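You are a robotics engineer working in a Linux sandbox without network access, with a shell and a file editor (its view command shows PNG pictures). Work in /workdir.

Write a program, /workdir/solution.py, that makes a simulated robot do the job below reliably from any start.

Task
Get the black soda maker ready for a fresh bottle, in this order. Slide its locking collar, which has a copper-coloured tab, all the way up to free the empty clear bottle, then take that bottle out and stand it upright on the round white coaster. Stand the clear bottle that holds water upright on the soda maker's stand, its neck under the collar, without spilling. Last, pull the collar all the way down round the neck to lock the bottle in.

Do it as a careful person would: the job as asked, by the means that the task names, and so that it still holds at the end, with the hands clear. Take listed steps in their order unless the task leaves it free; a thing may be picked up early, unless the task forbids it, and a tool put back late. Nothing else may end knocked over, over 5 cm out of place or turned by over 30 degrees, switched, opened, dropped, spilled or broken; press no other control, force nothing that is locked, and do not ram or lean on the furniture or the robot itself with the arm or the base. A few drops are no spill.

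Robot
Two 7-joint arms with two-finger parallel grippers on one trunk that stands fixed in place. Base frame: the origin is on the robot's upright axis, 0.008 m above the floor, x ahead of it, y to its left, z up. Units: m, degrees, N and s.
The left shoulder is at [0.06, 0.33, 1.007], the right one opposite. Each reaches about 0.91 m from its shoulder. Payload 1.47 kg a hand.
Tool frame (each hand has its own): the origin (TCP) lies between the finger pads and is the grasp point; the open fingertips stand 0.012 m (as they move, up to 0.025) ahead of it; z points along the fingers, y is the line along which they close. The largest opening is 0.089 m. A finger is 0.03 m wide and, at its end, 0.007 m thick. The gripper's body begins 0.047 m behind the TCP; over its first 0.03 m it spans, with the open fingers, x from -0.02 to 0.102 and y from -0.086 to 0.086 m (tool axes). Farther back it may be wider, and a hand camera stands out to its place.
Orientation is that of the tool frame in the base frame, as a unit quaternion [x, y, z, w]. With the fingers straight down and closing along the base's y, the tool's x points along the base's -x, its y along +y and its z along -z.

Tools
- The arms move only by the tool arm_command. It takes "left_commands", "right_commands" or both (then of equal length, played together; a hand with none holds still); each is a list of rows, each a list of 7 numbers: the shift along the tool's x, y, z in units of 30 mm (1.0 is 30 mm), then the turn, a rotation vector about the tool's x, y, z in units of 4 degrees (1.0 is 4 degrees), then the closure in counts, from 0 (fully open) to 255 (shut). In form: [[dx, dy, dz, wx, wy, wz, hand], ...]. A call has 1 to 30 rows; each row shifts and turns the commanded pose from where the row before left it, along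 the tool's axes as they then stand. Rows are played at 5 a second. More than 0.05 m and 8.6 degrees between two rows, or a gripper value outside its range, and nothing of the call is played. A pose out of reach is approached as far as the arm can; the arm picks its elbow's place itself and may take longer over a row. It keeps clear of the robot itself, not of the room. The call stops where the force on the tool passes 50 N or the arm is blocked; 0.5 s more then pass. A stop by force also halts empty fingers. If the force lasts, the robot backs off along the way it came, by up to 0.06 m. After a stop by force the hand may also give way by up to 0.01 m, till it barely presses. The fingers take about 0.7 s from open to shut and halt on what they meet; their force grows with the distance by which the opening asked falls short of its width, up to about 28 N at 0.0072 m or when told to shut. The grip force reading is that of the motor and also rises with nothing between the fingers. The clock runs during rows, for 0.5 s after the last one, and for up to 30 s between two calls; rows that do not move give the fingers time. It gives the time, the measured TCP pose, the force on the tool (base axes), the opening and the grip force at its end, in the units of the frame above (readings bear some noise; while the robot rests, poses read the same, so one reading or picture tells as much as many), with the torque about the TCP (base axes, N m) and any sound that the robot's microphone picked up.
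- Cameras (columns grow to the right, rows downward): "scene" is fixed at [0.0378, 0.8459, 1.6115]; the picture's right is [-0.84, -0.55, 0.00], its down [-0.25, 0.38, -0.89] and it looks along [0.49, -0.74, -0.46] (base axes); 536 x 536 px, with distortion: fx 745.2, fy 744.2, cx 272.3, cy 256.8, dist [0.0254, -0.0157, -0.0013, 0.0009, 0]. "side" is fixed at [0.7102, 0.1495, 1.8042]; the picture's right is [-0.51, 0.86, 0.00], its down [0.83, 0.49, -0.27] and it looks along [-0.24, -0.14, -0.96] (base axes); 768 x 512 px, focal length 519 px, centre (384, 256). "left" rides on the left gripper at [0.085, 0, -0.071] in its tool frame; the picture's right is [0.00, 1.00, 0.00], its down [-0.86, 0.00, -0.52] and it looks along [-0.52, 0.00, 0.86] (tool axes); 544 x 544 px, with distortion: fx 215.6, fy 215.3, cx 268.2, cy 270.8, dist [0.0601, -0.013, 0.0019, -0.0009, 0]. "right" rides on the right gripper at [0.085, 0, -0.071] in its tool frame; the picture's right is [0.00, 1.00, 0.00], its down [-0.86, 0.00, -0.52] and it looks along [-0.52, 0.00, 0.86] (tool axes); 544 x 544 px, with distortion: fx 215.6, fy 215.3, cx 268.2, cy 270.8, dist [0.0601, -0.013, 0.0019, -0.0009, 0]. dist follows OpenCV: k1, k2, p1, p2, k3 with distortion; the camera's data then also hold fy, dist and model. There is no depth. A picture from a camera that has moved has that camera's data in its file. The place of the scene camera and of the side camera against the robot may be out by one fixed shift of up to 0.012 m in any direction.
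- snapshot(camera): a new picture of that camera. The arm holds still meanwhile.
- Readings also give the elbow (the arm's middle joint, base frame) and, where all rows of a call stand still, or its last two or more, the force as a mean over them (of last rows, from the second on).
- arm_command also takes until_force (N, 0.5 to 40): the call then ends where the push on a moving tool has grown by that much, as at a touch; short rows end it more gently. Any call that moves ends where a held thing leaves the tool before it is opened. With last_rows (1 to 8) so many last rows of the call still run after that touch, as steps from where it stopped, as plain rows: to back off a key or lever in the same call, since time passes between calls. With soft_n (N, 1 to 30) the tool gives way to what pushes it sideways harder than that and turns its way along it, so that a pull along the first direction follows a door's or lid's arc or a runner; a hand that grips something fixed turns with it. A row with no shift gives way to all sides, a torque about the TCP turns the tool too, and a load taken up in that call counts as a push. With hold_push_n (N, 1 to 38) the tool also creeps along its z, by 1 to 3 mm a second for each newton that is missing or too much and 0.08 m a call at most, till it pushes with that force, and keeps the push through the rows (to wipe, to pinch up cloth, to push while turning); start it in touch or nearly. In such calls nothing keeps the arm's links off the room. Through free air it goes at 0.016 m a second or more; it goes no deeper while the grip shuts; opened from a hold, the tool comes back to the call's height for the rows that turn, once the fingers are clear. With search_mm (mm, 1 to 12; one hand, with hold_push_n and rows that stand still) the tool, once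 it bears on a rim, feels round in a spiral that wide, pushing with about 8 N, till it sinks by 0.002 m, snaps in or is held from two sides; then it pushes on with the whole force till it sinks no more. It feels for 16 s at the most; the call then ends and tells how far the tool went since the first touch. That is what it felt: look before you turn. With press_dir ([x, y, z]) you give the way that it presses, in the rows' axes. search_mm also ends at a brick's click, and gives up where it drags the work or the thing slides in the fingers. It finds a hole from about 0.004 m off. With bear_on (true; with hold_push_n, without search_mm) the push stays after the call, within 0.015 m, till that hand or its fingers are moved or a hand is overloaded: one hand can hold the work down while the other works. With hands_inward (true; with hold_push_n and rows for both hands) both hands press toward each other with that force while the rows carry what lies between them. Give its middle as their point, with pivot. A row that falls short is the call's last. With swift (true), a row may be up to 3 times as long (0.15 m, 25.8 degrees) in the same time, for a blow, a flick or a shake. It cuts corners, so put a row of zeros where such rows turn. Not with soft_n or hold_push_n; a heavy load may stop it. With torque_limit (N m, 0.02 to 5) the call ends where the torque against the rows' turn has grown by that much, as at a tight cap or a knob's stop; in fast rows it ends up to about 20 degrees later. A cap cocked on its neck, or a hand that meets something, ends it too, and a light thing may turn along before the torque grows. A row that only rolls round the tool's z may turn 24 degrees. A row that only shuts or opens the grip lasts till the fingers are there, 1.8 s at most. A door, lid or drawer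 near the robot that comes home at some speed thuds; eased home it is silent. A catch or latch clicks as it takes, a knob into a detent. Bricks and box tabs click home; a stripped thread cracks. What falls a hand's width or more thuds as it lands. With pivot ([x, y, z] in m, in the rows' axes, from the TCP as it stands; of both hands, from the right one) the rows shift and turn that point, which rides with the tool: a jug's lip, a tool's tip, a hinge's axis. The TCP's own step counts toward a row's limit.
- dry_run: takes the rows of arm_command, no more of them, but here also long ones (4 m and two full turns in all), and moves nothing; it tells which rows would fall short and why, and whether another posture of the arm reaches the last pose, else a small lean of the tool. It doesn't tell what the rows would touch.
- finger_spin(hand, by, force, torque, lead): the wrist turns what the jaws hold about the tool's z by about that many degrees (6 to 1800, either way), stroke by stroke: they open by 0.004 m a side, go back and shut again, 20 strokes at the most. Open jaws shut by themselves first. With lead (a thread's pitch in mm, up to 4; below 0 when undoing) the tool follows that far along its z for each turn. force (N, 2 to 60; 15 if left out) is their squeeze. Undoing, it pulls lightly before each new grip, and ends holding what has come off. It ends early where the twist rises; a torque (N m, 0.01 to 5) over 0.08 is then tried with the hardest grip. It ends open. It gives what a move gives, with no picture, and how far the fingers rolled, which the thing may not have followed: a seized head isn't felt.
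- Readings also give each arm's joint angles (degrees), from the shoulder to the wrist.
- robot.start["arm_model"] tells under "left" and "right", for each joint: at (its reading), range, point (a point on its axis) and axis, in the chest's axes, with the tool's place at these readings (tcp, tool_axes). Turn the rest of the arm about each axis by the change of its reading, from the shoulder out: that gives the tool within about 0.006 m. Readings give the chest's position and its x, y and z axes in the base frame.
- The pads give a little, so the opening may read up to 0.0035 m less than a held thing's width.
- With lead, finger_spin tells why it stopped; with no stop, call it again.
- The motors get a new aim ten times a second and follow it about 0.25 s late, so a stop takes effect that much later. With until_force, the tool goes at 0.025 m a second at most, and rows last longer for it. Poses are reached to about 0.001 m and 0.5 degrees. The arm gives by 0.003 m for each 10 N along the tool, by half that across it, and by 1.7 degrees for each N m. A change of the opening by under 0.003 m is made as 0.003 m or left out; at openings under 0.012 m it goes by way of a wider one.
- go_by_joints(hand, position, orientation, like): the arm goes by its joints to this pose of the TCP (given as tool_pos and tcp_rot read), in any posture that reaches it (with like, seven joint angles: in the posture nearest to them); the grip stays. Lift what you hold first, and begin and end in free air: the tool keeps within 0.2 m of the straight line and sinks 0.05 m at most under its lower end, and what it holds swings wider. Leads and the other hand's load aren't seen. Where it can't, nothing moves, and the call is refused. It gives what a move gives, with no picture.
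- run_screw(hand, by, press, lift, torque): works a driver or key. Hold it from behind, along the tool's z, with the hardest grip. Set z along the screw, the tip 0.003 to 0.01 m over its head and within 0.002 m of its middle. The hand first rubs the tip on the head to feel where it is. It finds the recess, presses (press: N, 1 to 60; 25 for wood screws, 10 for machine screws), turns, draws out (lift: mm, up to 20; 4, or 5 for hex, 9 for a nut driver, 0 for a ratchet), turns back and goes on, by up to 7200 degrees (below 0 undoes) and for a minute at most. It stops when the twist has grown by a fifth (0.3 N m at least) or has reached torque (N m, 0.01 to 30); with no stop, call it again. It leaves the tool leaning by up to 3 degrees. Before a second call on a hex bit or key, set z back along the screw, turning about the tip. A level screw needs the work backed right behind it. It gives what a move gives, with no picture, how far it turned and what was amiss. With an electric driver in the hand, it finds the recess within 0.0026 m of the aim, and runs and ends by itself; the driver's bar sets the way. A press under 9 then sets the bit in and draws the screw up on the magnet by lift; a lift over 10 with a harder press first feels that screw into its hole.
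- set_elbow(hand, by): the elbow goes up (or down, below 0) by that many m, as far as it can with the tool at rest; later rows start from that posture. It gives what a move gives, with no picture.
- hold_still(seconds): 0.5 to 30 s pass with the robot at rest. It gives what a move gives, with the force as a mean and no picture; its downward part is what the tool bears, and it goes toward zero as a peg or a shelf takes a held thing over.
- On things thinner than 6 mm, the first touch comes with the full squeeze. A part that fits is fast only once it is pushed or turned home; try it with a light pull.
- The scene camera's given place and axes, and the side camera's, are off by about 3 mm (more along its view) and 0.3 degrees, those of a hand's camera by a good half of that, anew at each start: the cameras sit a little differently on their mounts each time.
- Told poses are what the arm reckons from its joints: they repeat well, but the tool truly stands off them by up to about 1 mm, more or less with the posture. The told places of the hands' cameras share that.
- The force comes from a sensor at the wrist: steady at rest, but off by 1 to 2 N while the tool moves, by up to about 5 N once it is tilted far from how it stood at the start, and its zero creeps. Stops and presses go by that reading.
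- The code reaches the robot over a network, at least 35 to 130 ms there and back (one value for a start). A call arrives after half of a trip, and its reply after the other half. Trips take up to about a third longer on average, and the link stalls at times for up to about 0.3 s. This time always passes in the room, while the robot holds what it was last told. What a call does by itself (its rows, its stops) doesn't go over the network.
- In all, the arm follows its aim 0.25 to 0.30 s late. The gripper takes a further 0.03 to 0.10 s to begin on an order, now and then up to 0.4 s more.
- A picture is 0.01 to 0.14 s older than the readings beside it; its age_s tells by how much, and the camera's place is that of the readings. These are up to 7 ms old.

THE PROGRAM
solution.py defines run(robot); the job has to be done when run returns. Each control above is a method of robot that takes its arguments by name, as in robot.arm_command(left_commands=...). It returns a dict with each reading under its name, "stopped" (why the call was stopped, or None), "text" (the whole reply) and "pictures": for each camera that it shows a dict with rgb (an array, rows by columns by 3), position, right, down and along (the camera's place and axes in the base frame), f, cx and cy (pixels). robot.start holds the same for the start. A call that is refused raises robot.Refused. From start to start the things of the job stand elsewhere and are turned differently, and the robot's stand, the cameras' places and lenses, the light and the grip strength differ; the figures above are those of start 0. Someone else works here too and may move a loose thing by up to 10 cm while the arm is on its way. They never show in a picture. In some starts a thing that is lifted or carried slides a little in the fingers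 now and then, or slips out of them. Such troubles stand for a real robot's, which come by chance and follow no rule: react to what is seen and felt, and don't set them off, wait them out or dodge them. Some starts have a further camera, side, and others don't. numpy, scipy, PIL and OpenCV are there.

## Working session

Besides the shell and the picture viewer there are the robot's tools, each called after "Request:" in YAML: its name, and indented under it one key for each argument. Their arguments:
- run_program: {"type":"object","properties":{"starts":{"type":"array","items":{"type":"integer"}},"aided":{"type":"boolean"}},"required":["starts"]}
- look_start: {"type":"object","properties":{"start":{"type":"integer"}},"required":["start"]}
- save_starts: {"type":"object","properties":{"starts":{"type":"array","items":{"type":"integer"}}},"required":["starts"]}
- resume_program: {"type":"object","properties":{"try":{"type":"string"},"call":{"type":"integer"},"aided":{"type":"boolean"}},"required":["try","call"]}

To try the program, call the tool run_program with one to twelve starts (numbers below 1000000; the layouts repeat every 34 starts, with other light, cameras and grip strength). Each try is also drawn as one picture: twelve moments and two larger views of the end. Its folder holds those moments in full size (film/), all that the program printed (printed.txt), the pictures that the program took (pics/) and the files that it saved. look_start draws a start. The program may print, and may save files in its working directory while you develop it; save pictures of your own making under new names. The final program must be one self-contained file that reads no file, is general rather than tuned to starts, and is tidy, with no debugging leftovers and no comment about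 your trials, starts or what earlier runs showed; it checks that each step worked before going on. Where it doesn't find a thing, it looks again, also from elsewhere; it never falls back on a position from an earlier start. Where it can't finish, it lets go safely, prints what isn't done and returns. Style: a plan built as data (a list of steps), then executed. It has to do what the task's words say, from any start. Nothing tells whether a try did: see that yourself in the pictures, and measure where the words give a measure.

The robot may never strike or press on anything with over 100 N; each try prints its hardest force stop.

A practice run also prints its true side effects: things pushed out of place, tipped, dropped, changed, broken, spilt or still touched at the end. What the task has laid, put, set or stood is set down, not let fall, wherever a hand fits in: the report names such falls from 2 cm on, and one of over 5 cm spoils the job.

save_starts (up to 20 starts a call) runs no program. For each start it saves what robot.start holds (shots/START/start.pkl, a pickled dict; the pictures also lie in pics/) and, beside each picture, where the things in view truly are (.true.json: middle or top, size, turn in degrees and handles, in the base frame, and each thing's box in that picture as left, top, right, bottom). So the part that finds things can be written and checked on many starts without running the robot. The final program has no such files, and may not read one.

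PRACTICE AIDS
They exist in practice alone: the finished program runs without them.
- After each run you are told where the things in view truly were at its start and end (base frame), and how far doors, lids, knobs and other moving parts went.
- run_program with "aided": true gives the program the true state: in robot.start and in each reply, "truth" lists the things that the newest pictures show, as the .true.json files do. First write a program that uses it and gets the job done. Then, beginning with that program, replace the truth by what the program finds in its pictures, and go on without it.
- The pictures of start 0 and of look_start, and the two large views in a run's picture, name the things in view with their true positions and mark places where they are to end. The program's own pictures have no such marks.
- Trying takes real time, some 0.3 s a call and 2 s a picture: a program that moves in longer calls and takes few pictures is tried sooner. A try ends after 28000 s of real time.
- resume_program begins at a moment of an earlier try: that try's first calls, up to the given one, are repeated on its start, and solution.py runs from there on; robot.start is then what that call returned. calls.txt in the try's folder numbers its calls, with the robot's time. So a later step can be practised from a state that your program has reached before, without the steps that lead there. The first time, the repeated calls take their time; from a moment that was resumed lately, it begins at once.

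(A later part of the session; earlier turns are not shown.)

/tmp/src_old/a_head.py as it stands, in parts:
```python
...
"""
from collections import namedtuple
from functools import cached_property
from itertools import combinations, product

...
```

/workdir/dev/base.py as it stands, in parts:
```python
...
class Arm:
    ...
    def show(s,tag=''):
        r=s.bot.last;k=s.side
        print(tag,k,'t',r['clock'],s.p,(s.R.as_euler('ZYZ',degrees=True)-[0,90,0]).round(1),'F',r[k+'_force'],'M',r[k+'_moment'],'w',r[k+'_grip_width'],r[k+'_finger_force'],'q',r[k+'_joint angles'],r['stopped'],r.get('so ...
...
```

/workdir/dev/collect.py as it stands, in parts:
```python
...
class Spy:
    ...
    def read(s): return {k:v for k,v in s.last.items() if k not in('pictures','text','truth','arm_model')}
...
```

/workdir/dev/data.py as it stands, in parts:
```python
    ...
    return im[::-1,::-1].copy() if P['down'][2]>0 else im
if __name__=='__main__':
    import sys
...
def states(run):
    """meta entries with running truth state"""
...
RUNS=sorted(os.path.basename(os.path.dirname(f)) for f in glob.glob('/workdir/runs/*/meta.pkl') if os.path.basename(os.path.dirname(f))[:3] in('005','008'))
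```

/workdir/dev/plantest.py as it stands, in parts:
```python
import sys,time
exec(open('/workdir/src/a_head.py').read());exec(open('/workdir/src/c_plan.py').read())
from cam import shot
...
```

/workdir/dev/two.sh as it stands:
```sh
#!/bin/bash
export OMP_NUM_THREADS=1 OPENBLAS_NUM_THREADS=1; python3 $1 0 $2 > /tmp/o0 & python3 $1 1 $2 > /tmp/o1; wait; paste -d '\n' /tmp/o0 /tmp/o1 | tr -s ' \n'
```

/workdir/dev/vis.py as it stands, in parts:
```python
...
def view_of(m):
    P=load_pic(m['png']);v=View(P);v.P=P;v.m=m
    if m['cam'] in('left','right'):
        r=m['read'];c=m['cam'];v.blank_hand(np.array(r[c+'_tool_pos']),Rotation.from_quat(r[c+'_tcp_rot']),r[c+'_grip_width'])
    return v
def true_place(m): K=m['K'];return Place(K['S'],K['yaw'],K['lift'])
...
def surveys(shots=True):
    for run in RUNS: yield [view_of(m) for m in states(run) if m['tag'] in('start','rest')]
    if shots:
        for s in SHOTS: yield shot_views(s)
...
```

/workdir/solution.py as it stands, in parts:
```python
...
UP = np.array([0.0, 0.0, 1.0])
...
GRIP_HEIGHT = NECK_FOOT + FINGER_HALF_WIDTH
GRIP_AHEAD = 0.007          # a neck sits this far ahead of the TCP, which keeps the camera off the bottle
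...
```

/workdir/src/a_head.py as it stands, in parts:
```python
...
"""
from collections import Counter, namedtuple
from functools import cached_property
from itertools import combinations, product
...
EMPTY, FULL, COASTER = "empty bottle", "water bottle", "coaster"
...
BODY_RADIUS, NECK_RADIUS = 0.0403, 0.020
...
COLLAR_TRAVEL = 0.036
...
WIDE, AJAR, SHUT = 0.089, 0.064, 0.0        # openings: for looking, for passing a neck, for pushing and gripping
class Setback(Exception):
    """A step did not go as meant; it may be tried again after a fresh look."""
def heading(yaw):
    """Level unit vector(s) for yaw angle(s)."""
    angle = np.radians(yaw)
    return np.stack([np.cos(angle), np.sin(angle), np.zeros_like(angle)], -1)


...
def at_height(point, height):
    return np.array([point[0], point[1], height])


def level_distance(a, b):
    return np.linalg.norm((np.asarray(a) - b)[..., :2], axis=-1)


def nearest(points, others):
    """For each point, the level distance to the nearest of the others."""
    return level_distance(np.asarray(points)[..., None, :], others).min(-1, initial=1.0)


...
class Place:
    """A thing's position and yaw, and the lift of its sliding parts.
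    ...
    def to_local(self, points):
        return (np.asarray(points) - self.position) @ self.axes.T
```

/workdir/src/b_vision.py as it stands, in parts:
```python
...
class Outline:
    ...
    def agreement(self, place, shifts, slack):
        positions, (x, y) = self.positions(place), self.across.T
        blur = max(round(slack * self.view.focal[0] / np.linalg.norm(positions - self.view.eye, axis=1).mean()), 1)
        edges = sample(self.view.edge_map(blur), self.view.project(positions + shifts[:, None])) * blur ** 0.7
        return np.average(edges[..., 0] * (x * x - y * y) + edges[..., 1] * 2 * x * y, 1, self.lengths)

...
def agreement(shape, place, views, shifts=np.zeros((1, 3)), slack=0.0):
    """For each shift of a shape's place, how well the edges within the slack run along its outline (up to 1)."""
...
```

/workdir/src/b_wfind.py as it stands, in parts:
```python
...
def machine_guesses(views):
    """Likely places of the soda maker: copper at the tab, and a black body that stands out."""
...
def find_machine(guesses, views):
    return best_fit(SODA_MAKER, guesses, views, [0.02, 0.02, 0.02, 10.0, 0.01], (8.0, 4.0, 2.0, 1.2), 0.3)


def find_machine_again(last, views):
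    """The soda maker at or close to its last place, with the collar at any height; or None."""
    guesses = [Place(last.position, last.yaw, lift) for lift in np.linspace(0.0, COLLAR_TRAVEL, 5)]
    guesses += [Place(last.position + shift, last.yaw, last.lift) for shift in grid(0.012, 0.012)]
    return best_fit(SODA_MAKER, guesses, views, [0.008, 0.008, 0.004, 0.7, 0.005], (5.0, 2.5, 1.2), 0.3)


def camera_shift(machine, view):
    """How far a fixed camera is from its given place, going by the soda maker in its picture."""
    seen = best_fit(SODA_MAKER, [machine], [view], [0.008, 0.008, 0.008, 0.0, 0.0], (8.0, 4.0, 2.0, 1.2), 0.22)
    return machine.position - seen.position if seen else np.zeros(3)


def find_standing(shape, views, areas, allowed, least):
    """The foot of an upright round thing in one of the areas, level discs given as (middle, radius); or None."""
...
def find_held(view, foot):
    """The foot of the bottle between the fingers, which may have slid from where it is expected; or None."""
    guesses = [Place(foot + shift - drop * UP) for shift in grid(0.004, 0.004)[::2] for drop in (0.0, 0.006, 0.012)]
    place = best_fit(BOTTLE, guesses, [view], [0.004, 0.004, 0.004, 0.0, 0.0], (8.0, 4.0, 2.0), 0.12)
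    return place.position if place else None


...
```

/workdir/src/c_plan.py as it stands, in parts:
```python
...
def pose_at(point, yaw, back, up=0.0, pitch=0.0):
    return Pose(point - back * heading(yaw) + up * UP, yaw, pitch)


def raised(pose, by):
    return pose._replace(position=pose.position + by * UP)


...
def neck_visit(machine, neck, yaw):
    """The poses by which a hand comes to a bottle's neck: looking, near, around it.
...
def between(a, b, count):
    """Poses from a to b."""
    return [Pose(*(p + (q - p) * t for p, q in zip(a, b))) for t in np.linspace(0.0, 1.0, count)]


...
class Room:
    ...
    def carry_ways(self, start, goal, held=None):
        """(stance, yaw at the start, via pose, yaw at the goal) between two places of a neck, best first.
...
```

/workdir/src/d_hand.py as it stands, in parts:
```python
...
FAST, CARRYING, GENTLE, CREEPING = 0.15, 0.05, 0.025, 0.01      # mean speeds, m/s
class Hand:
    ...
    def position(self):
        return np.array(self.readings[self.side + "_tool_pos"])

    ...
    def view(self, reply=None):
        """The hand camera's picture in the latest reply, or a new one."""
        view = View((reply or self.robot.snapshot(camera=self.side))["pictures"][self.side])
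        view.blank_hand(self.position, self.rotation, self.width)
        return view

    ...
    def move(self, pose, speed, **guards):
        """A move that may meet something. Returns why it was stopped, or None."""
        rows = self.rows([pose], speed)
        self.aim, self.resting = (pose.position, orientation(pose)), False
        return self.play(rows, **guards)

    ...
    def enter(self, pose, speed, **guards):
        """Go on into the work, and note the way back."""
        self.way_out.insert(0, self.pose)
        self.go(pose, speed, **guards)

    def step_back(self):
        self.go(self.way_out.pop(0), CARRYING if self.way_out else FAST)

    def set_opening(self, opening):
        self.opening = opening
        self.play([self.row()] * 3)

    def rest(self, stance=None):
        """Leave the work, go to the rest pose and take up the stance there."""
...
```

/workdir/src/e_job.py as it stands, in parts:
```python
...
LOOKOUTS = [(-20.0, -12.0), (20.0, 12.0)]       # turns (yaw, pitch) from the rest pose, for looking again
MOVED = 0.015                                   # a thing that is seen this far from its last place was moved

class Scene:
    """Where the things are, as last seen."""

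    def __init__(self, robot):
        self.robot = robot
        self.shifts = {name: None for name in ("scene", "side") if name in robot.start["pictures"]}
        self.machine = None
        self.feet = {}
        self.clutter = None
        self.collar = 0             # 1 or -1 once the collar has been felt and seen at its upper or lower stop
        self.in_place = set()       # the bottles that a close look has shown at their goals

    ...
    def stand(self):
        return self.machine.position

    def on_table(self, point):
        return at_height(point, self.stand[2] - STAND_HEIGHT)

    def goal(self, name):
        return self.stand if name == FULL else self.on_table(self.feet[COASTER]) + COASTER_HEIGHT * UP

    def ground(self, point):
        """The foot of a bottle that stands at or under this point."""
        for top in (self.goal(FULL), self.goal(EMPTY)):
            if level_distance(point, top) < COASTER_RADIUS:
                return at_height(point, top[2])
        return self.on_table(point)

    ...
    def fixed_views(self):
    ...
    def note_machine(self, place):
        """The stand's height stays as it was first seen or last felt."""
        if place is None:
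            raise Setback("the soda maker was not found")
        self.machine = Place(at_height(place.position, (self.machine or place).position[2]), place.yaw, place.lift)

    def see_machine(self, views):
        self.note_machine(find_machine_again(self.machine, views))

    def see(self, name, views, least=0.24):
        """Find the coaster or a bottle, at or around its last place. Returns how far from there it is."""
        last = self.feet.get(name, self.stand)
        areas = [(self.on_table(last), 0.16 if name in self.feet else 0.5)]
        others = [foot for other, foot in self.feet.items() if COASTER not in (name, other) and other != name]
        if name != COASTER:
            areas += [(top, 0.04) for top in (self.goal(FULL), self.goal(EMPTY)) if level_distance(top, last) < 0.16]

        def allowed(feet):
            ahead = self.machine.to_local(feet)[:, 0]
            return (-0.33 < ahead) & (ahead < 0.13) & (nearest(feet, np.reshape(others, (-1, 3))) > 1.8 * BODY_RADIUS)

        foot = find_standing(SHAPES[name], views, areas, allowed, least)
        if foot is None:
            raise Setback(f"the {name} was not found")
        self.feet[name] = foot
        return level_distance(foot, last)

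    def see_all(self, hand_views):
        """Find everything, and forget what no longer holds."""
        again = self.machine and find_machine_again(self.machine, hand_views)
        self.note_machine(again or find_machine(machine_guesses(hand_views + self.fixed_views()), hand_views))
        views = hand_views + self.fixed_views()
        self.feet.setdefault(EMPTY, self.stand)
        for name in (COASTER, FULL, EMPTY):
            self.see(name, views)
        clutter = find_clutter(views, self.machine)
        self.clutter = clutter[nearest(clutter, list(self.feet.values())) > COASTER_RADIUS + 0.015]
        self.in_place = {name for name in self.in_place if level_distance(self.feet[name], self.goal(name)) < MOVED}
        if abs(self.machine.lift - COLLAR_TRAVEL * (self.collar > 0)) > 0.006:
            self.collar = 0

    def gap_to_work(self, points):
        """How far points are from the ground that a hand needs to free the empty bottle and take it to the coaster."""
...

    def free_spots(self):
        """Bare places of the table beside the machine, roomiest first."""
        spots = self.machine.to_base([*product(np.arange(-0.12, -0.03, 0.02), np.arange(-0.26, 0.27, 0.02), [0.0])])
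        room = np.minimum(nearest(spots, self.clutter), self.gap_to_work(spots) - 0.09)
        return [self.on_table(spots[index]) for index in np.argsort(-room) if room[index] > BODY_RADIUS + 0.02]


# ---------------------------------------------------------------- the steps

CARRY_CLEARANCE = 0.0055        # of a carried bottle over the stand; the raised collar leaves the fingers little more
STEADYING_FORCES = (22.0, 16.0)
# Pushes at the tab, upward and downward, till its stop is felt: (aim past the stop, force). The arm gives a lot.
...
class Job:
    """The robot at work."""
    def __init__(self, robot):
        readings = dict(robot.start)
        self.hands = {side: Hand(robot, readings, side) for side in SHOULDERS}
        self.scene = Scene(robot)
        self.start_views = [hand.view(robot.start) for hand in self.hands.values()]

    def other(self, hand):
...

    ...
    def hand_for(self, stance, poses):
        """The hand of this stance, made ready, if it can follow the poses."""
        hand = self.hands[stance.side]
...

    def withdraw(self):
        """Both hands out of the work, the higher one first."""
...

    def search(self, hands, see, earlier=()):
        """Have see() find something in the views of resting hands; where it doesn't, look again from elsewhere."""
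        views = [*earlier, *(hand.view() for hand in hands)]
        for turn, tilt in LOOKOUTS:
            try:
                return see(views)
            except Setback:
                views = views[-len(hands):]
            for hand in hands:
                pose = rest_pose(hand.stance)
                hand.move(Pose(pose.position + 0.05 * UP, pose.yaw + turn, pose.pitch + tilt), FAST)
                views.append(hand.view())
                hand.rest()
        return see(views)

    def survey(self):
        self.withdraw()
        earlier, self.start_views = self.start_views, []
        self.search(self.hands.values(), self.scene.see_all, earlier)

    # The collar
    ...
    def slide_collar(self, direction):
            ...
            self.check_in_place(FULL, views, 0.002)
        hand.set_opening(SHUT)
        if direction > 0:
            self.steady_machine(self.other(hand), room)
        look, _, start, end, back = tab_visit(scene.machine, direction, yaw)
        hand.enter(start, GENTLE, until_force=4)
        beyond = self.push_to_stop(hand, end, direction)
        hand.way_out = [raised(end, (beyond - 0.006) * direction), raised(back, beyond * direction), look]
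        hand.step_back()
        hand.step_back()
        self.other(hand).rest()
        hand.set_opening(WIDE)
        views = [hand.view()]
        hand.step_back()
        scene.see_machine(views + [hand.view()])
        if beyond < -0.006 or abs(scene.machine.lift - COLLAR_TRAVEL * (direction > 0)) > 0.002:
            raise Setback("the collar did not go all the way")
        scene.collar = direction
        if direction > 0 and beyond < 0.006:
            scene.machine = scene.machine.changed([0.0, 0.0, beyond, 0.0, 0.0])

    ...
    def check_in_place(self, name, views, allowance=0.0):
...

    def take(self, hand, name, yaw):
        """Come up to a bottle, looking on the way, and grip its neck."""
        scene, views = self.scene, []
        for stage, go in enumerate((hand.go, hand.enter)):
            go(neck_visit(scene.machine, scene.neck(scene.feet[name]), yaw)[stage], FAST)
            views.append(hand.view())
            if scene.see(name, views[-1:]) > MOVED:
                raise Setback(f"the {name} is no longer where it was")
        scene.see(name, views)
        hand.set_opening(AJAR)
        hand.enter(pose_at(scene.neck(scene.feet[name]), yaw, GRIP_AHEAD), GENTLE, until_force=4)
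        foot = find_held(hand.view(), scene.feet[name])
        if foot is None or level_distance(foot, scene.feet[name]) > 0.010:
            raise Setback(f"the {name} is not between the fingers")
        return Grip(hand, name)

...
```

View /workdir/v/m.png

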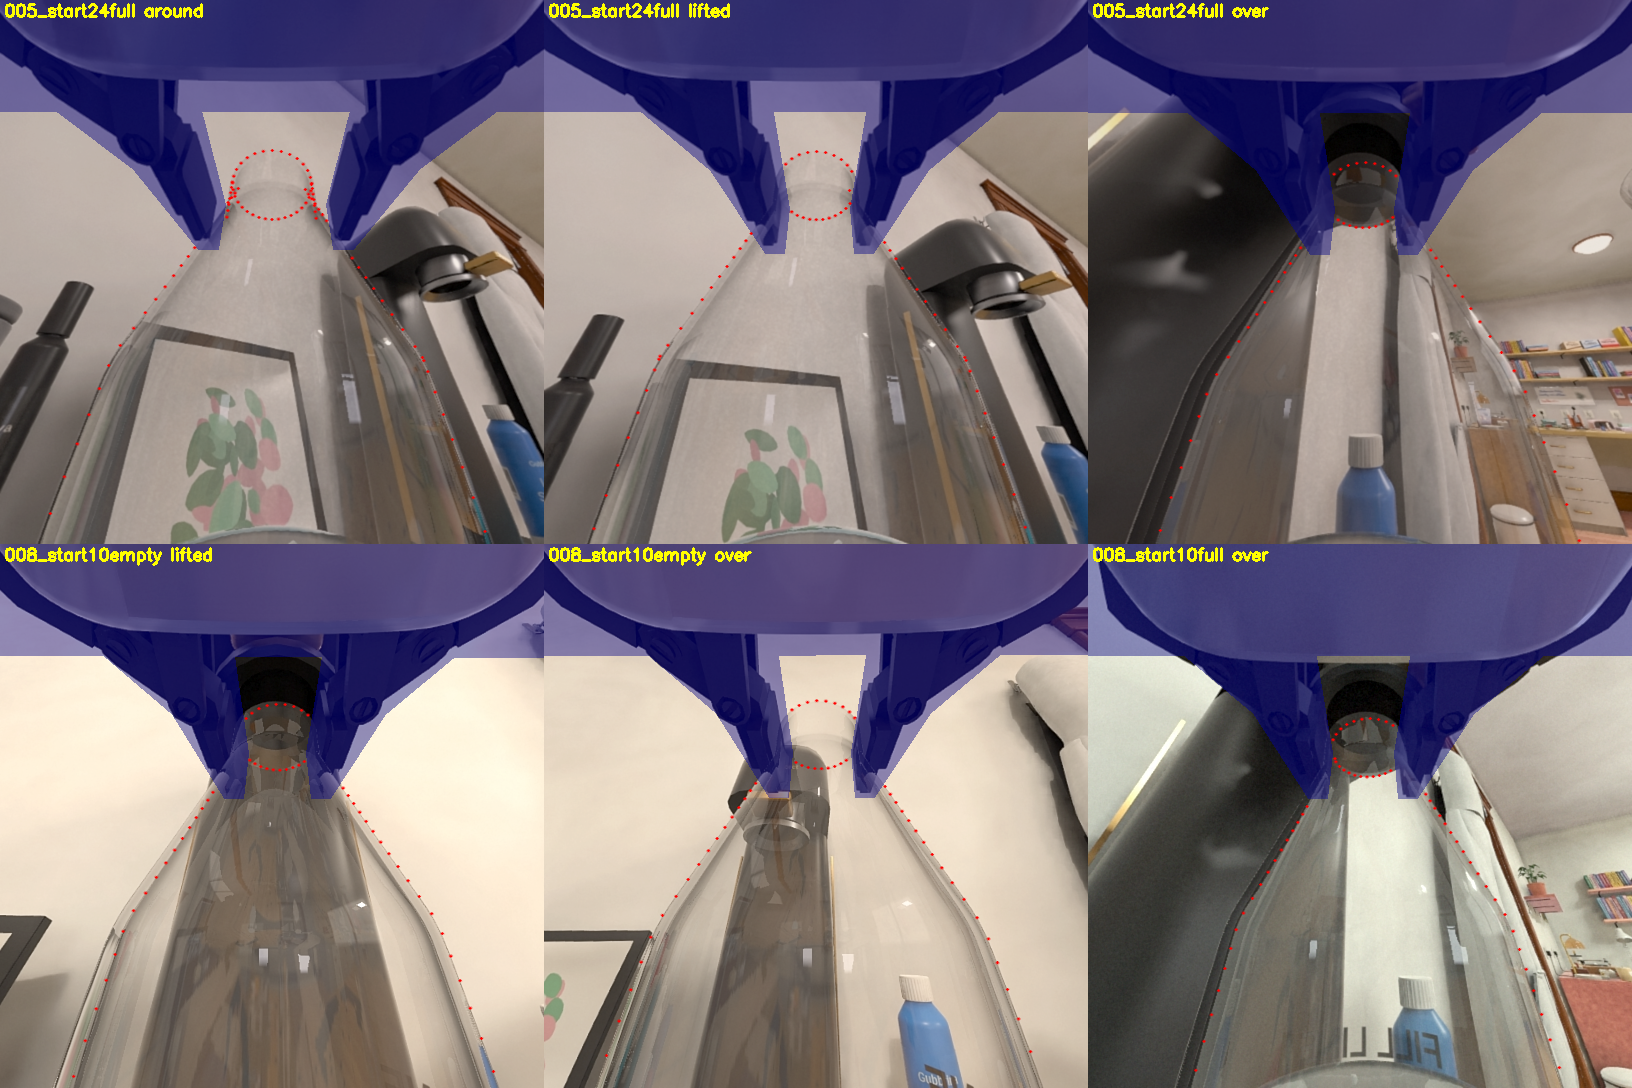

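```bash
cd /workdir && cat > dev/t_rel.py <<'EOF'
import sys;sys.path.insert(0,'/workdir/dev')
from vis import *
def yaw_of(m):
    z=Rotation.from_quat(m['read'][m['cam']+'_tcp_rot']).apply(UP);return np.degrees(np.arctan2(z[1],z[0]))
ok=lambda f:np.ones(len(f),bool)
for k,r in enumerate(RUNS):
    if k%2!=int(sys.argv[1]):continue
    S=states(r)
    def last(t):
        i=[i for i,m in enumerate(S) if m['tag']==t and S[i-1]['tag']!=t]
        return S[i[-1]] if i else None
    if not last('full done') or r=='005_start19':continue
    H=[]
    for t in('full lifted','full via'):
        m=last(t);yaw=yaw_of(m);P=Place(pose_at(np.array(m['read'][m['cam']+'_tool_pos']),yaw,-GRIP_AHEAD,-GRIP_HEIGHT).position,yaw)
        H.append(P.to_local(find_held(view_of(m),P.position)))
    V=[view_of(last(t)) for t in('full look','full near')];t=V[0].m['K']['full']
    e0=Place(t,yaw_of(V[0].m)).to_local(find_standing(SHAPES[FULL],V,[(t,.03)],ok,.1))
    V=[view_of(last(t)) for t in('full after','full done')];t=V[0].m['K']['full'];y=yaw_of(V[0].m)
    e1=Place(t,y).to_local(find_standing(SHAPES[FULL],V,[(t,.03)],ok,.1))
    T=true_place(V[0].m);M=find_machine_again(T,V);e2=Place(T.position,y).to_local(M.position)
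    print(r,'held',np.mean(H,0)*1e3,'table',e0*1e3,'onstand',e1*1e3,'mach',e2*1e3,'diff',(e1-e2)*1e3,'lift %.1f'%((M.lift-T.lift)*1e3))
EOF
dev/two.sh dev/t_rel.py
```

```text
005_start1 held [-1. 0.6 1.9] table [ 0.4 -0.1 1.6] onstand [-0. -0.6 1.5] mach [-0. 0.2 1.5] diff [-0. -0.8 0. ] lift 0.3
005_start7 held [ 2. -3. 1.7] table [ 3.2 -2.5 1.4] onstand [ 3.7 -2.3 1.7] mach [ 1.6 -3.1 -0.7] diff [2.2 0.8 2.4] lift 0.6
005_start24 held [-3.4 0.7 2.1] table [-4.7 1.7 0.6] onstand [-0.3 0.2 0.1] mach [-2.3 1.1 2.8] diff [ 2.1 -0.9 -2.7] lift -0.2
008_start17 held [-1.9 0.9 -1.2] table [0.1 1.1 0.2] onstand [ 2.5 1.8 -1.3] mach [0.2 2. 0.6] diff [ 2.3 -0.2 -1.9] lift -0.5
008_start10 held [ 2.9 -1. 2.4] table [ 3. -1. 0.4] onstand [ 2.8 -2.2 1.8] mach [ 2. -1.9 -1.1] diff [ 0.8 -0.2 2.9] lift 0.6
008_start19 held [1.1 0.8 1.4] table [1.3 0.7 0.4] onstand [ 0.9 0.5 -0.9] mach [ 2.8 0.9 -0.2] diff [-1.9 -0.4 -0.7] lift -0.1
008_start18 held [-1.6 -0.7 1.8] table [-0.3 -1.4 1.2] onstand [ 0.8 -0.8 0.1] mach [ 0.6 -1.9 1.9] diff [ 0.2 1.2 -1.7] lift -0.4
008_start3 held [0.2 0.5 1.5] table [ 0. -0.2 0.7] onstand [ 0.1 -0.5 0.9] mach [ 0.5 -1.1 -1.3] diff [-0.4 0.6 2.2] lift 0.5
008_start28 held [-0.2 0.1 -2.6] table [-1.2 -0.2 -1.9] onstand [-1.3 0.3 -2.8] mach [ 1.9 0.1 -1.1] diff [-3.1 0.3 -1.8] lift -1.3
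```

```bash
cd /workdir && python3 - <<'EOF'
s=open('src/e_job.py').read()
i=s.index("    def take(self, hand, name, yaw):")
s=s[:i]+'''    def come_near(self, hand, neck, yaw):
        """Come near a neck's place, and yield the views so far at each stop on the way."""
        views = []
        for go, pose in zip((hand.go, hand.enter), neck_visit(self.scene.machine, neck, yaw)):
            go(pose, FAST)
            views.append(hand.view())
            yield views

    def reach_around(self, hand, name, yaw):
        """Come up to a bottle, looking on the way, till its neck is between the fingers."""
        scene = self.scene
        for views in self.come_near(hand, scene.neck(scene.feet[name]), yaw):
            if scene.see(name, views[-1:]) > MOVED:
                raise Setback(f"the {name} is no longer where it was")
        scene.see(name, views)
        hand.set_opening(AJAR)
        hand.enter(pose_at(scene.neck(scene.feet[name]), yaw, GRIP_AHEAD), GENTLE, until_force=4)
        foot = find_held(hand.view(), scene.feet[name])
        if foot is None or level_distance(foot, scene.feet[name]) > 0.010:
            raise Setback(f"the {name} is not between the fingers")

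    def follow_coaster(self, grip, room):
        """Make sure that the coaster is still under the bottle, or go after it."""
        scene, hand = self.scene, grip.hand
        for _ in range(3):
            if self.search([self.other(hand)], lambda views: scene.see(COASTER, views + scene.fixed_views())) < 0.006:
                return
            end = scene.neck(scene.goal(EMPTY))
            ways = room.carry_ways(scene.neck(scene.feet[EMPTY]), end, (hand.stance, hand.pose.yaw))
            if not ways:
                break
            _, _, via, last = ways[0]
            grip.bring(via.position, via.yaw)
            grip.bring(end, last)
        raise Setback("the coaster is no longer where it was")

    def carry(self, name, goal):
        """Move a bottle to the goal. Returns the hand's views of it there."""
        scene = self.scene
        room = self.room([scene.feet[FULL if name == EMPTY else EMPTY]])
        start, end = scene.neck(scene.feet[name]), scene.neck(goal)
        for stance, first, via, last in room.carry_ways(start, end):
            way = neck_visit(scene.machine, start, first) + [via] + neck_visit(scene.machine, end, last)[::-1]
            if hand := self.hand_for(stance, way):
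                break
        else:
            raise Setback(f"no hand can carry the {name} to its place")
        under_collar = level_distance(goal, scene.stand) < MOVED
        if under_collar:
            for views in self.come_near(hand, end, last):
                scene.see_machine(views)
            hand.step_back()
            end = scene.neck(scene.stand)
        self.reach_around(hand, name, first)
        grip = Grip(hand, scene, name)
        try:
            grip.lift()
            grip.bring(via.position, via.yaw, snugly=under_collar)
            grip.bring(end, last, snugly=under_collar)
            if name == EMPTY:
                self.follow_coaster(grip, room)
        except Setback:
            grip.turn_back()
            raise
        finally:
            grip.set_down()
        return hand.look_back()

    def set_aside(self, name):
        spots = self.scene.free_spots()
        room, start = self.room([self.scene.feet[EMPTY]]), self.scene.neck(self.scene.feet[name])
        spot = next((spot for spot in spots[:12] if room.carry_ways(start, self.scene.neck(spot))), None)
        if spot is None:
            raise Setback(f"there is no room to set the {name} aside")
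        self.carry(name, spot)

    def put_in_place(self, name):
        self.check_in_place(name, self.carry(name, self.scene.goal(name)))


# ---------------------------------------------------------------- the plan

Step = namedtuple("Step", "words action argument is_done")
PLAN = [
    Step("clear the way to the soda maker", Job.set_aside, FULL,
         lambda scene: EMPTY in scene.in_place or scene.gap_to_work(scene.feet[FULL]) > 0.115),
    Step("slide the collar all the way up", Job.slide_collar, 1,
         lambda scene: FULL in scene.in_place or scene.collar == 1),
    Step("stand the empty bottle on the coaster", Job.put_in_place, EMPTY,
         lambda scene: EMPTY in scene.in_place),
    Step("stand the water bottle under the collar", Job.put_in_place, FULL,
         lambda scene: FULL in scene.in_place),
    Step("pull the collar all the way down round its neck", Job.slide_collar, -1,
         lambda scene: FULL in scene.in_place and scene.collar == -1)]
MOST_ROUNDS = 16


def run(robot):
    """Look the work over and do the first step that isn't done, till none is left."""
    job, pending = Job(robot), PLAN
    for _ in range(MOST_ROUNDS):
        try:
            job.survey()
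            pending = [step for step in PLAN if not step.is_done(job.scene)]
            if not pending:
                print("Done: the water bottle is locked in, and the empty one stands on the coaster.")
                return
            print(f"Next: {pending[0].words}.")
            pending[0].action(job, pending[0].argument)
            pending = pending[1:]
        except (Setback, robot.Refused) as setback:
            print(f"Setback: {setback}.")
    with suppress(Setback, robot.Refused):
        job.withdraw()
    print(f"Not done: {'; '.join(step.words for step in pending) or 'the last look over the work'}.")
'''
s=s.replace('''# ---------------------------------------------------------------- the steps

CARRY_CLEARANCE = 0.0055        # of a carried bottle over the stand; the raised collar leaves the fingers little more
''','''# ---------------------------------------------------------------- holding a bottle

CARRY_CLEARANCE = 0.0055        # of a carried bottle over the stand; the raised collar leaves the fingers little more
LEG = 0.04                      # how far a bottle is carried between two looks at it
TOUCH_DOWN = {EMPTY: 3.0, FULL: 7.0}        # the change of force by which a bottle is felt to stand


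class Grip:
    """A hand's hold on a bottle's neck, watched by the fingers' width and the hand's camera."""

    def __init__(self, hand, scene, name):
        self.hand, self.scene, self.name = hand, scene, name
        self.height = scene.stand[2] + GRIP_HEIGHT + CARRY_CLEARANCE
        self.sightings = []     # the bottle's offsets from its proper place in the fingers: ahead, left, up
        self.trail = []         # the poses that lead back to where the bottle stood

    @property
    def holds(self):
        return abs(self.hand.width - 2 * NECK_RADIUS) < 0.006

    @property
    def proper_place(self):
        yaw = self.hand.pose.yaw
        return Place(pose_at(self.hand.position, yaw, -GRIP_AHEAD, -GRIP_HEIGHT).position, yaw)

    @property
    def slide(self):
        """How far the bottle has slid. Along the camera's line of sight to the neck, a picture tells it less well."""
        ahead, _, up = self.sightings[-1] - self.sightings[0] if self.sightings else np.zeros(3)
        return max(abs(up - ahead), abs(ahead) / 2)

    def watch(self):
        if not self.holds:
            raise Setback(f"the {self.name} is not in the fingers")
        self.scene.feet[self.name] = self.proper_place.position
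        foot = find_held(self.hand.view(), self.proper_place.position)
        if foot is None:
            raise Setback(f"the {self.name} does not sit properly in the fingers")
        self.sightings.append(self.proper_place.to_local(foot))

    def lift(self):
        self.hand.set_opening(SHUT)
        self.watch()
        self.hand.go(raised(self.hand.pose, self.height - self.hand.pose.position[2]), GENTLE)
        self.watch()
        self.check_snug()

    def check_snug(self):
        if self.slide > 0.8 * CARRY_CLEARANCE:
            raise Setback(f"the {self.name} slid in the fingers")

    def bring(self, point, yaw, snugly=False):
        """Carry the bottle over the point; snugly: only as long as it doesn't slide.

        The fingers centre the neck, so its seeming offset to the side is the camera's own error, and is taken off.
        """
        hand = self.hand
        error = np.median(self.sightings, 0)[1] * heading(yaw + 90.0) * snugly
        end = pose_at(at_height(point - error, self.height), yaw, GRIP_AHEAD)
        for pose in between(hand.pose, end, int(level_distance(end.position, hand.position) / LEG) + 2)[1:]:
            if snugly:
                self.check_snug()
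            self.trail.append(hand.pose)
            hand.go(pose, GENTLE, until_force=5)
            self.watch()

    def turn_back(self):
        """Carry the bottle back till there is bare table under it, or its old place."""
        while self.trail and self.holds and not self.scene.is_bare(self.proper_place.position):
            self.hand.go(self.trail.pop(), GENTLE, until_force=12)

    def set_down(self):
        """Lower the bottle till it is felt to stand, and let go."""
        hand, scene = self.hand, self.scene
        neck = scene.neck(self.proper_place.position)
        low = raised(hand.pose, neck[2] - 0.012 - hand.pose.position[2])
        for extra in (0.0, 3.0):
            if self.holds and hand.position[2] > neck[2] + 0.003:
                hand.move(low, CREEPING, until_force=TOUCH_DOWN[self.name] + extra)
        hand.set_opening(AJAR)
        hand.way_out = neck_visit(scene.machine, neck, hand.pose.yaw)[1::-1]


# ---------------------------------------------------------------- the steps

''')
s=s.replace('''    def free_spots(self):''','''    def is_bare(self, point):
        """Whether a bottle can be stood on the table here."""
        gaps = nearest(point, self.clutter), nearest(point, [self.stand, self.feet[COASTER]]) - 0.08
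        return min(gaps) > BODY_RADIUS + 0.02

    def free_spots(self):''')
s=s.replace("if room[index] > BODY_RADIUS + 0.02]","if room[index] > BODY_RADIUS + 0.02]")
s=s.replace('''        hand.step_back()
        hand.step_back()
        self.other(hand).rest()
        hand.set_opening(WIDE)
        views = [hand.view()]
        hand.step_back()
        scene.see_machine(views + [hand.view()])
        if beyond < -0.006 or abs(scene.machine.lift - COLLAR_TRAVEL * (direction > 0)) > 0.002:
''','''        hand.step_back()
        self.other(hand).rest()
        scene.see_machine(hand.look_back())
        if beyond < -0.006 or abs(scene.machine.lift - COLLAR_TRAVEL * (direction > 0)) > 0.002:
            scene.in_place.discard(FULL)
''')
open('src/e_job.py','w').write(s)
s=open('src/d_hand.py').read()
s=s.replace('''    def set_opening(self''','''    def look_back(self):
        """Leave the work by the way out, and return the views from there."""
        views = []
        while self.way_out:
            self.step_back()
            self.set_opening(WIDE)
            views.append(self.view())
        return views

    def set_opening(self''')
open('src/d_hand.py','w').write(s)
s=open('src/a_head.py').read()
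s=s.replace("from collections import Counter, namedtuple\n","from collections import namedtuple\nfrom contextlib import suppress\n")
open('src/a_head.py','w').write(s)
EOF
cat > dev/t_scene.py <<'EOF'
"""Scene.see_all on recorded surveys (start + rest), then on end pictures."""
import sys;sys.path.insert(0,'/workdir/dev')
from vis import *
class Fake:
    def __init__(s,F): s.F={v.m['cam']:v.P for v in F};s.start={'pictures':s.F}
    def snapshot(s,camera): return {'pictures':{camera:s.F[camera]}}
def rep(sc,K):
    return ' '.join(['M %s %.1f %.1f'%((sc.stand-K['S'])*1e3,sc.machine.yaw-K['yaw'],(sc.machine.lift-K['lift'])*1e3)]+['%s'%((sc.feet[n]-K[k]+[0,0,.006*(k=='co')])*1e3) for n,k in((COASTER,'co'),(FULL,'full'),(EMPTY,'empty'))])
if __name__=='__main__':
  for k,V in enumerate(surveys(len(sys.argv)>2)):
    if k%2!=int(sys.argv[1]):continue
    K=V[0].m['K'];H=hand(V);F=[v for v in V if v not in H];r=V[0].m['run']
    R=Fake(F);sc=Scene(R);t=time.time()
    try:
        sc.see_all(H);print(r,rep(sc,K),'gap %.3f'%sc.gap_to_work(sc.feet[FULL]),'%.0fs'%(time.time()-t))
        E=[view_of(m) for m in states(r) if m['tag']=='end'] if r in RUNS else []
        if E:
            R.F={v.m['cam']:v.P for v in E};t=time.time();sc.feet[FULL]=sc.goal(FULL);sc.feet[EMPTY]=sc.goal(EMPTY);sc.see_all(hand(E));print('   end',rep(sc,E[0].m['K']),'%.0fs'%(time.time()-t))
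    except Setback as e:print(r,e)
EOF
export OMP_NUM_THREADS=1; (python3 dev/t_scene.py 0 > /tmp/o0 2>&1 & python3 dev/t_scene.py 1 > /tmp/o1 2>&1; wait); cat /tmp/o0 /tmp/o1 | tr -s ' '
```

```text
005_start1 M [-1.2 -1.6 0.5] -0.5 -0.7 [-1. -2.9 -0.6] [-2. -2.4 1.5] [-1.3 -2.1 0.8] gap 0.230 7s
 end M [-0.2 -1.4 0.5] -0.2 -1.9 [ 0.5 -4.8 3.4] [-0.9 -1.9 0.6] [ 0.7 -1.6 0.3] 2s
005_start24 M [-1.7 0.1 2.1] -0.2 1.7 [-1.5 0.3 2.4] [-2.8 0.8 2. ] [-2. -0.1 1.5] gap 0.299 7s
 end M [-2.7 1.3 2.1] -0.1 -0.7 [-1.3 0.1 3.1] [-1.1 0.9 1.5] [-1.2 0. 1.5] 2s
008_start10 M [-0.4 0.9 0.1] 0.2 -0.9 [-0.2 0.4 -0.9] [ 0.2 -0.5 -0.8] [-0.7 0.3 -0.1] gap 0.280 8s
 end M [-4.3 0.9 0.1] 0.3 -0.4 [-0.5 -0.2 -0.2] [-0.4 0. -0. ] [-0. 0.5 -0.5] 2s
008_start16 M [-3.4 0.1 1.9] 0.1 -1.5 [-3.4 -1. 1.6] [-5. -0.1 1. ] [-3.2 -0.8 1.5] gap 0.150 7s
008_start18 M [-2.1 -3.6 1.3] -0.2 -0.0 [-0.5 -3.9 0.9] [-1.6 -3.4 2.1] [-2.1 -3.7 1.5] gap 0.189 8s
 end M [-1.1 -2.8 1.3] -0.8 -0.9 [ 0.3 -4.2 1. ] [-1.5 -2.3 2.1] [-1.6 -2.4 2. ] 2s
008_start2 M [-1.6 1.3 4.1] -0.3 -3.3 [-1.5 1.2 2.6] [-1. 1. 2.4] [-2. 1.5 3.4] gap 0.275 8s
008_start28 M [-0.2 0.2 0.4] -0.9 -0.3 [ 0.4 -0.5 -0.5] [ 0.3 0.1 -0.3] [-1.4 -0.4 0.4] gap 0.251 7s
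 end M [ 0.3 -0.8 0.4] -0.7 -1.4 [ 1.2 -1.3 0.7] [ 1.6 -1.2 -0.1] [-0.6 0.1 -0. ] 2s
008_start6 M [ 0.1 -1.7 2.4] -0.3 -1.3 [-0.4 -1.1 1.6] [-0.8 -1.7 1.9] [ 0.3 -2. 2.1] gap 0.165 7s
005_start19 the empty bottle was not found
005_start7 the empty bottle was not found
008_start14 the empty bottle was not found
008_start17 the empty bottle was not found
008_start19 the empty bottle was not found
008_start23 the empty bottle was not found
008_start3 M [ 0.1 -0.8 -1.1] 0.4 -1.1 [ 0.2 -1.3 -2.1] [-0.6 -0.7 -1.7] [ 0.5 -1.1 -1.8] gap 0.233 7s
 end M [ 0.8 -1.8 -1.1] -0.0 -0.9 [-0.1 -1.7 -1.3] [ 1. -0.8 -0.3] [ 0.4 -1. -1.1] 2s
008_start9 M [ 0.4 -1.3 1.4] -0.7 -1.2 [ 2.4 -1.3 0.6] [ 1.2 -3.1 1.5] [-0. -1.2 1.3] gap 0.207 8s
```

```bash
cd /workdir && cat > dev/e5.py <<'EOF'
import sys;sys.path.insert(0,'/workdir/dev')
from vis import *
ok=lambda f:np.ones(len(f),bool)
def sc(shape,V,t,rad=.02,al=ok):
    f=find_standing(SHAPES[shape],V,[(t,rad)],al,-1);return agreement(SHAPES[shape],Place(f),V)[0],f
for k,r in enumerate(RUNS):
    if k%2!=int(sys.argv[1]):continue
    S=states(r);out=[]
    for tag in('rest','end'):
        V=[view_of(m) for m in S if m['tag']==tag]
        if not V or (tag=='end' and r=='005_start19'):continue
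        K=V[0].m['K'];T=true_place(V[0].m)
        for v in V:
            if v not in hand(V):v.eye+=camera_shift(T,v)
        a,f=sc(EMPTY,V,K['empty']);b,g=sc(FULL,V,K['full'])
        al=lambda f:(nearest(f,[K['empty'],K['full']])>.07)&(T.to_local(f)[:,0]<.13)
        out.append('E %.2f (%s) F %.2f none %.2f %.2f |'%(a,' '.join('%.2f'%agreement(BOTTLE,Place(f),[v])[0] for v in V),b,sc(EMPTY,V,K['S']-.02*UP,.16,al)[0],sc(FULL,V,K['S']-.02*UP,.16,al)[0]))
    print(r,*out)
EOF
dev/two.sh dev/e5.py
```

```text
005_start1 E 0.27 (0.34 0.28 0.34 0.10) F 0.42 none 0.15 0.13 | E 0.39 (0.31 0.41 0.51 0.28) F 0.32 none 0.16 0.14 |
005_start19 E 0.20 (0.29 0.22 0.24 0.03) F 0.38 none 0.18 0.14 |
005_start24 E 0.27 (0.27 0.28 0.32 0.20) F 0.37 none 0.14 0.11 | E 0.33 (0.27 0.35 0.39 0.29) F 0.34 none 0.16 0.13 |
005_start7 E 0.26 (0.35 0.18 0.35 0.15) F 0.40 none 0.18 0.15 | E 0.38 (0.42 0.37 0.49 0.22) F 0.37 none 0.17 0.15 |
008_start10 E 0.27 (0.30 0.30 0.26 0.22) F 0.39 none 0.15 0.14 | E 0.34 (0.33 0.35 0.37 0.29) F 0.34 none 0.16 0.14 |
008_start14 E 0.20 (0.28 0.29 0.21 0.03) F 0.37 none 0.16 0.14 |
008_start16 E 0.23 (0.32 0.25 0.29 0.05) F 0.42 none 0.17 0.14 |
008_start17 E 0.24 (0.32 0.30 0.28 0.06) F 0.41 none 0.14 0.11 | E 0.36 (0.42 0.34 0.39 0.28) F 0.30 none 0.15 0.11 |
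008_start18 E 0.25 (0.25 0.30 0.35 0.12) F 0.38 none 0.17 0.13 | E 0.39 (0.29 0.39 0.53 0.28) F 0.32 none 0.15 0.10 |
008_start19 E 0.20 (0.29 0.22 0.24 0.03) F 0.38 none 0.18 0.14 | E 0.42 (0.55 0.40 0.33 0.46) F 0.34 none 0.18 0.14 |
008_start2 E 0.27 (0.28 0.33 0.35 0.09) F 0.34 none 0.14 0.11 |
008_start23 E 0.24 (0.41 0.26 0.29 0.01) F 0.43 none 0.16 0.14 |
008_start28 E 0.25 (0.29 0.28 0.20) F 0.32 none 0.22 0.17 | E 0.31 (0.31 0.33 0.29) F 0.32 none 0.20 0.14 |
008_start3 E 0.23 (0.34 0.30 0.24 0.06) F 0.42 none 0.16 0.14 | E 0.35 (0.40 0.39 0.38 0.24) F 0.31 none 0.13 0.11 |
008_start6 E 0.23 (0.33 0.28 0.23 0.10) F 0.43 none 0.16 0.13 |
008_start9 E 0.25 (0.32 0.27 0.25 0.17) F 0.28 none 0.14 0.12 |
```

```bash
cd /workdir && python3 - <<'EOF'
s=open('src/e_job.py').read()
def rep(a,b):
    global s
    assert s.count(a)==1,a
    s=s.replace(a,b)
rep('''    def __init__(self, robot):
        self.robot = robot
''','''    def __init__(self, robot, start_views):
        self.robot, self.start_views = robot, start_views
''')
rep('''    def see(self, name, views, least=0.24):
        """Find the coaster or a bottle, at or around its last place. Returns how far from there it is."""
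''','''    def see(self, name, views):
        """Find the coaster or a bottle around its last place, or faintly at it. Returns how far from there it is."""
''')
rep('''        foot = find_standing(SHAPES[name], views, areas, allowed, least)
''','''        foot = find_standing(SHAPES[name], views, areas, allowed, PLAIN[name])
        if foot is None and name in self.feet:
            spot = self.on_table(last) if name == COASTER else self.ground(last)
            foot = find_standing(SHAPES[name], views, [(spot, 0.006)], allowed, 0.65 * PLAIN[name])
''')
rep('''MOVED = 0.015 ''','''PLAIN = {EMPTY: 0.25, FULL: 0.22, COASTER: 0.3}     # the agreement from which a thing counts as plainly seen
MOVED = 0.015 ''')
rep('''        again = self.machine and find_machine_again(self.machine, hand_views)
        self.note_machine(again or find_machine(machine_guesses(hand_views + self.fixed_views()), hand_views))
''','''        again = self.machine and find_machine_again(self.machine, hand_views)
        views = hand_views if self.machine else hand_views + self.start_views
        self.note_machine(again or find_machine(machine_guesses(views + self.fixed_views()), views))
''')
rep('''        self.scene = Scene(robot)
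        self.start_views = [hand.view(robot.start) for hand in self.hands.values()]
''','''        self.scene = Scene(robot, [hand.view(robot.start) for hand in self.hands.values()])
''')
rep("def search(self, hands, see, earlier=()):","def search(self, hands, see):")
rep("views = [*earlier, *(hand.view() for hand in hands)]","views = [hand.view() for hand in hands]")
rep('''        earlier, self.start_views = self.start_views, []
        self.search(self.hands.values(), self.scene.see_all, earlier)
''','''        self.search(self.hands.values(), self.scene.see_all)
''')
open('src/e_job.py','w').write(s)
s=open('dev/t_scene.py').read()
rep("sc=Scene(R)","sc=Scene(R,H[:-2])");rep("sc.see_all(H);","sc.see_all(H[-2:]);")
open('dev/t_scene.py','w').write(s)
EOF
cat > dev/debug_tail.py <<'EOF'


import pickle,io,sys
np.set_printoptions(precision=4,suppress=True,linewidth=200)
LOG=open('log.txt','w')
def log(*a): print(*a,file=LOG,flush=True)
class Spy:
    def __init__(s,robot):
        s.r=robot;s.start=robot.start;s.Refused=robot.Refused;s.meta=[];s.last=robot.start;s.tag='start';s.k='left';s.n=0
        for c in robot.start['pictures']: s.meta.append(dict(cam=c,tag='start',truth=robot.start.get('truth'),read=s.read()))
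        s.tag='x'
    def read(s): return {k:v for k,v in s.last.items() if k not in('pictures','text','truth','arm_model')}
    def __getattr__(s,name):
        def f(**kw):
            r=getattr(s.r,name)(**kw);s.n+=1
            fr=sys._getframe(1);st=[]
            while fr and fr.f_code.co_name!='run':st.append(fr.f_code.co_name);fr=fr.f_back
            tag='<'.join([n for n in st if n not in('play','move','go','view','enter','<listcomp>','<genexpr>','<lambda>','put_in_place')][:2])
            if name=='snapshot':
                s.meta.append(dict(cam=kw['camera'],tag=tag,truth=r.get('truth'),read=s.read()));pickle.dump(s.meta,open('meta.pkl','wb'))
                T=r.get('truth') or []
                log(s.n,'  pic',len(s.meta)-1,kw['camera'],tag,*([[(t['centre'][:2],t['foot_top_z'][0],t['tilt']) for t in T if t['name']=='soda bottle'],[t['centre'][:2] for t in T if 'coaster' in t['name']],[t['now'] for t in T if 'collar' in t['name']]] if T else []))
            elif name=='dry_run': log(s.n,'  dry',r['text'][:150])
            else:
                s.last=r;k=kw.get('hand') or ('left' if 'left_commands' in kw else 'right' if 'right_commands' in kw else s.k);s.k=k
                e=(Rotation.from_quat(r[k+'_tcp_rot']).as_euler('ZYZ',degrees=True)-[0,90,0]).round(1)
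                snd=[l for l in r['text'].split('\n') if not l.startswith(('left','right','clock','chest','stop'))]
                log(s.n,tag,k[0],r['clock'],r[k+'_tool_pos'],e[:2],'F',r[k+'_force'],'w',r[k+'_grip_width'],(r['stopped'] or '')[:130],snd or '')
            return r
        return f
def traced(cls,name,show):
    f=getattr(cls,name)
    def g(self,*a,**k):
        try:r=f(self,*a,**k)
        except Setback as e:log('   !',name,e);raise
        log('   =',name,show(self,r,*a));return r
    setattr(cls,name,g)
_best=best_fit
def best_fit(shape,guesses,views,leeway,widths,least):
    p=_best(shape,guesses,views,leeway,widths,-1) if guesses else None;a=agreement(shape,p,views)[0] if p else 0
    SC.append(round(float(a),2));return p if a>=least else None
SC=[]
def sc():
    r=list(SC);SC.clear();return r
traced(Scene,'note_machine',lambda s,r,*a:'%s %.1f %.4f %s'%(s.stand,s.machine.yaw,s.machine.lift,sc()))
traced(Scene,'see',lambda s,r,n,v:'%s %s %s'%(n,s.feet[n],sc()))
traced(Grip,'watch',lambda s,r:'%s slide %.1f %s'%((s.sightings[-1]*1e3).round(1),s.slide*1e3,sc()))
traced(Job,'push_to_stop',lambda s,r,*a:'%.4f'%r)
traced(Job,'check_in_place',lambda s,r,n,*a:'%s %s'%(n,(s.scene.feet[n]-s.scene.goal(n))[:2]*1e3))
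traced(Room,'carry_ways',lambda s,r,*a:[(w[0].side,w[0].bend,round(w[1]-s.machine.yaw),round(w[3]-s.machine.yaw)) for w in r])
_run=run;_print=print
def print(*a,**k):
    _print(*a,**k)
    if not k:log('##',*a)
def run(robot): _run(Spy(robot))
EOF
cat > dev/build.sh <<'EOF'
#!/bin/bash
cd /workdir; cat src/*.py > solution.py; [ "$1" = debug ] && cat dev/debug_tail.py >> solution.py; python3 -m py_compile solution.py; wc -l solution.py
EOF
chmod +x dev/build.sh; dev/build.sh debug
export OMP_NUM_THREADS=1; (python3 dev/t_scene.py 0 > /tmp/o0 2>&1 & python3 dev/t_scene.py 1 > /tmp/o1 2>&1; wait); cat /tmp/o0 /tmp/o1 | tr -s ' ' | grep -v '^ end' | cut -c1-125
```

```text
1246 solution.py
005_start1 M [-1.2 -1.6 0.5] -0.5 -0.7 [-0.8 -2.8 -0.5] [-1.9 -2.4 1.5] [-1.2 -2.1 0.9] gap 0.229 6s
005_start24 M [-1.7 0.1 2.1] -0.2 1.7 [-1.5 0.5 2.5] [-2.9 0.8 1.9] [-1.9 -0.1 1.5] gap 0.299 6s
008_start10 M [-0.4 0.9 0.1] 0.2 -0.9 [ 0.3 0.9 -0.5] [ 0.2 -0.4 -0.6] [-0.4 0.2 0.2] gap 0.280 7s
008_start16 M [-3.4 0.1 1.9] 0.1 -1.5 [-3.6 -1. 1.6] [-5. -0. 0.9] [-3.2 -0.7 1.6] gap 0.150 7s
008_start18 M [-2.1 -3.6 1.3] -0.2 -0.0 [-0.4 -3.4 0.9] [-1.8 -3. 2.3] [-2.2 -3.6 1.6] gap 0.189 7s
008_start2 M [-1.6 1.3 4.1] -0.3 -3.3 [-1.5 1.4 2.7] [-0.7 0.8 2.5] [-2. 1.8 3.7] gap 0.275 7s
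008_start28 M [-0.2 0.2 0.4] -0.9 -0.3 [ 0.4 -0.2 -0.5] [ 0.8 -0.3 -0.2] [-1.8 -0.5 0.3] gap 0.251 6s
008_start6 M [ 0.1 -1.7 2.4] -0.3 -1.3 [ 0. -0.8 1.5] [-0.8 -1.8 1.9] [ 0.2 -2.2 2.1] gap 0.165 6s
005_start19 M [-1.1 3.2 1.4] -0.3 -0.7 [-0.6 2.8 0.5] [-0.1 3.4 0. ] [-0.8 2.8 1.7] gap 0.010 6s
005_start19 the water bottle was not found
005_start7 M [ 0.5 -3.1 1.1] 0.4 -0.9 [ 0. -2.1 0.3] [ 0.1 -3. 0.6] [ 0.4 -2.3 1.6] gap 0.187 6s
008_start14 M [ 0.8 -2.6 -1.4] 0.4 -0.5 [ 0.8 -2.4 -2.7] [ 1.2 -2.4 -1.7] [ 0.8 -2.8 -1.4] gap 0.229 6s
008_start17 M [0.5 0.3 2.4] -0.3 -1.4 [0.9 0.2 0.8] [ 0.3 -0.1 1.7] [0.3 0.7 2.1] gap 0.144 7s
008_start19 M [-1.1 3.2 1.4] -0.3 -0.7 [-0.6 2.8 0.5] [-0.1 3.4 0. ] [-0.8 2.8 1.7] gap 0.010 7s
008_start23 M [-2.7 -0.6 0.5] -0.3 -0.2 [-1.7 -0. -0.1] [-2.2 -1.3 -0.8] [-3.3 -0.4 0.5] gap 0.193 6s
008_start3 M [ 0.1 -0.8 -1.1] 0.4 -1.1 [ 0.3 -1.1 -2. ] [-0.3 -0.7 -1.7] [ 0.1 -0.6 -1.3] gap 0.233 6s
008_start9 M [ 0.4 -1.3 1.4] -0.7 -1.2 [ 3.1 -1.1 0.5] [ 1.4 -3.1 2. ] [-0. -1.1 1.7] gap 0.207 8s
```

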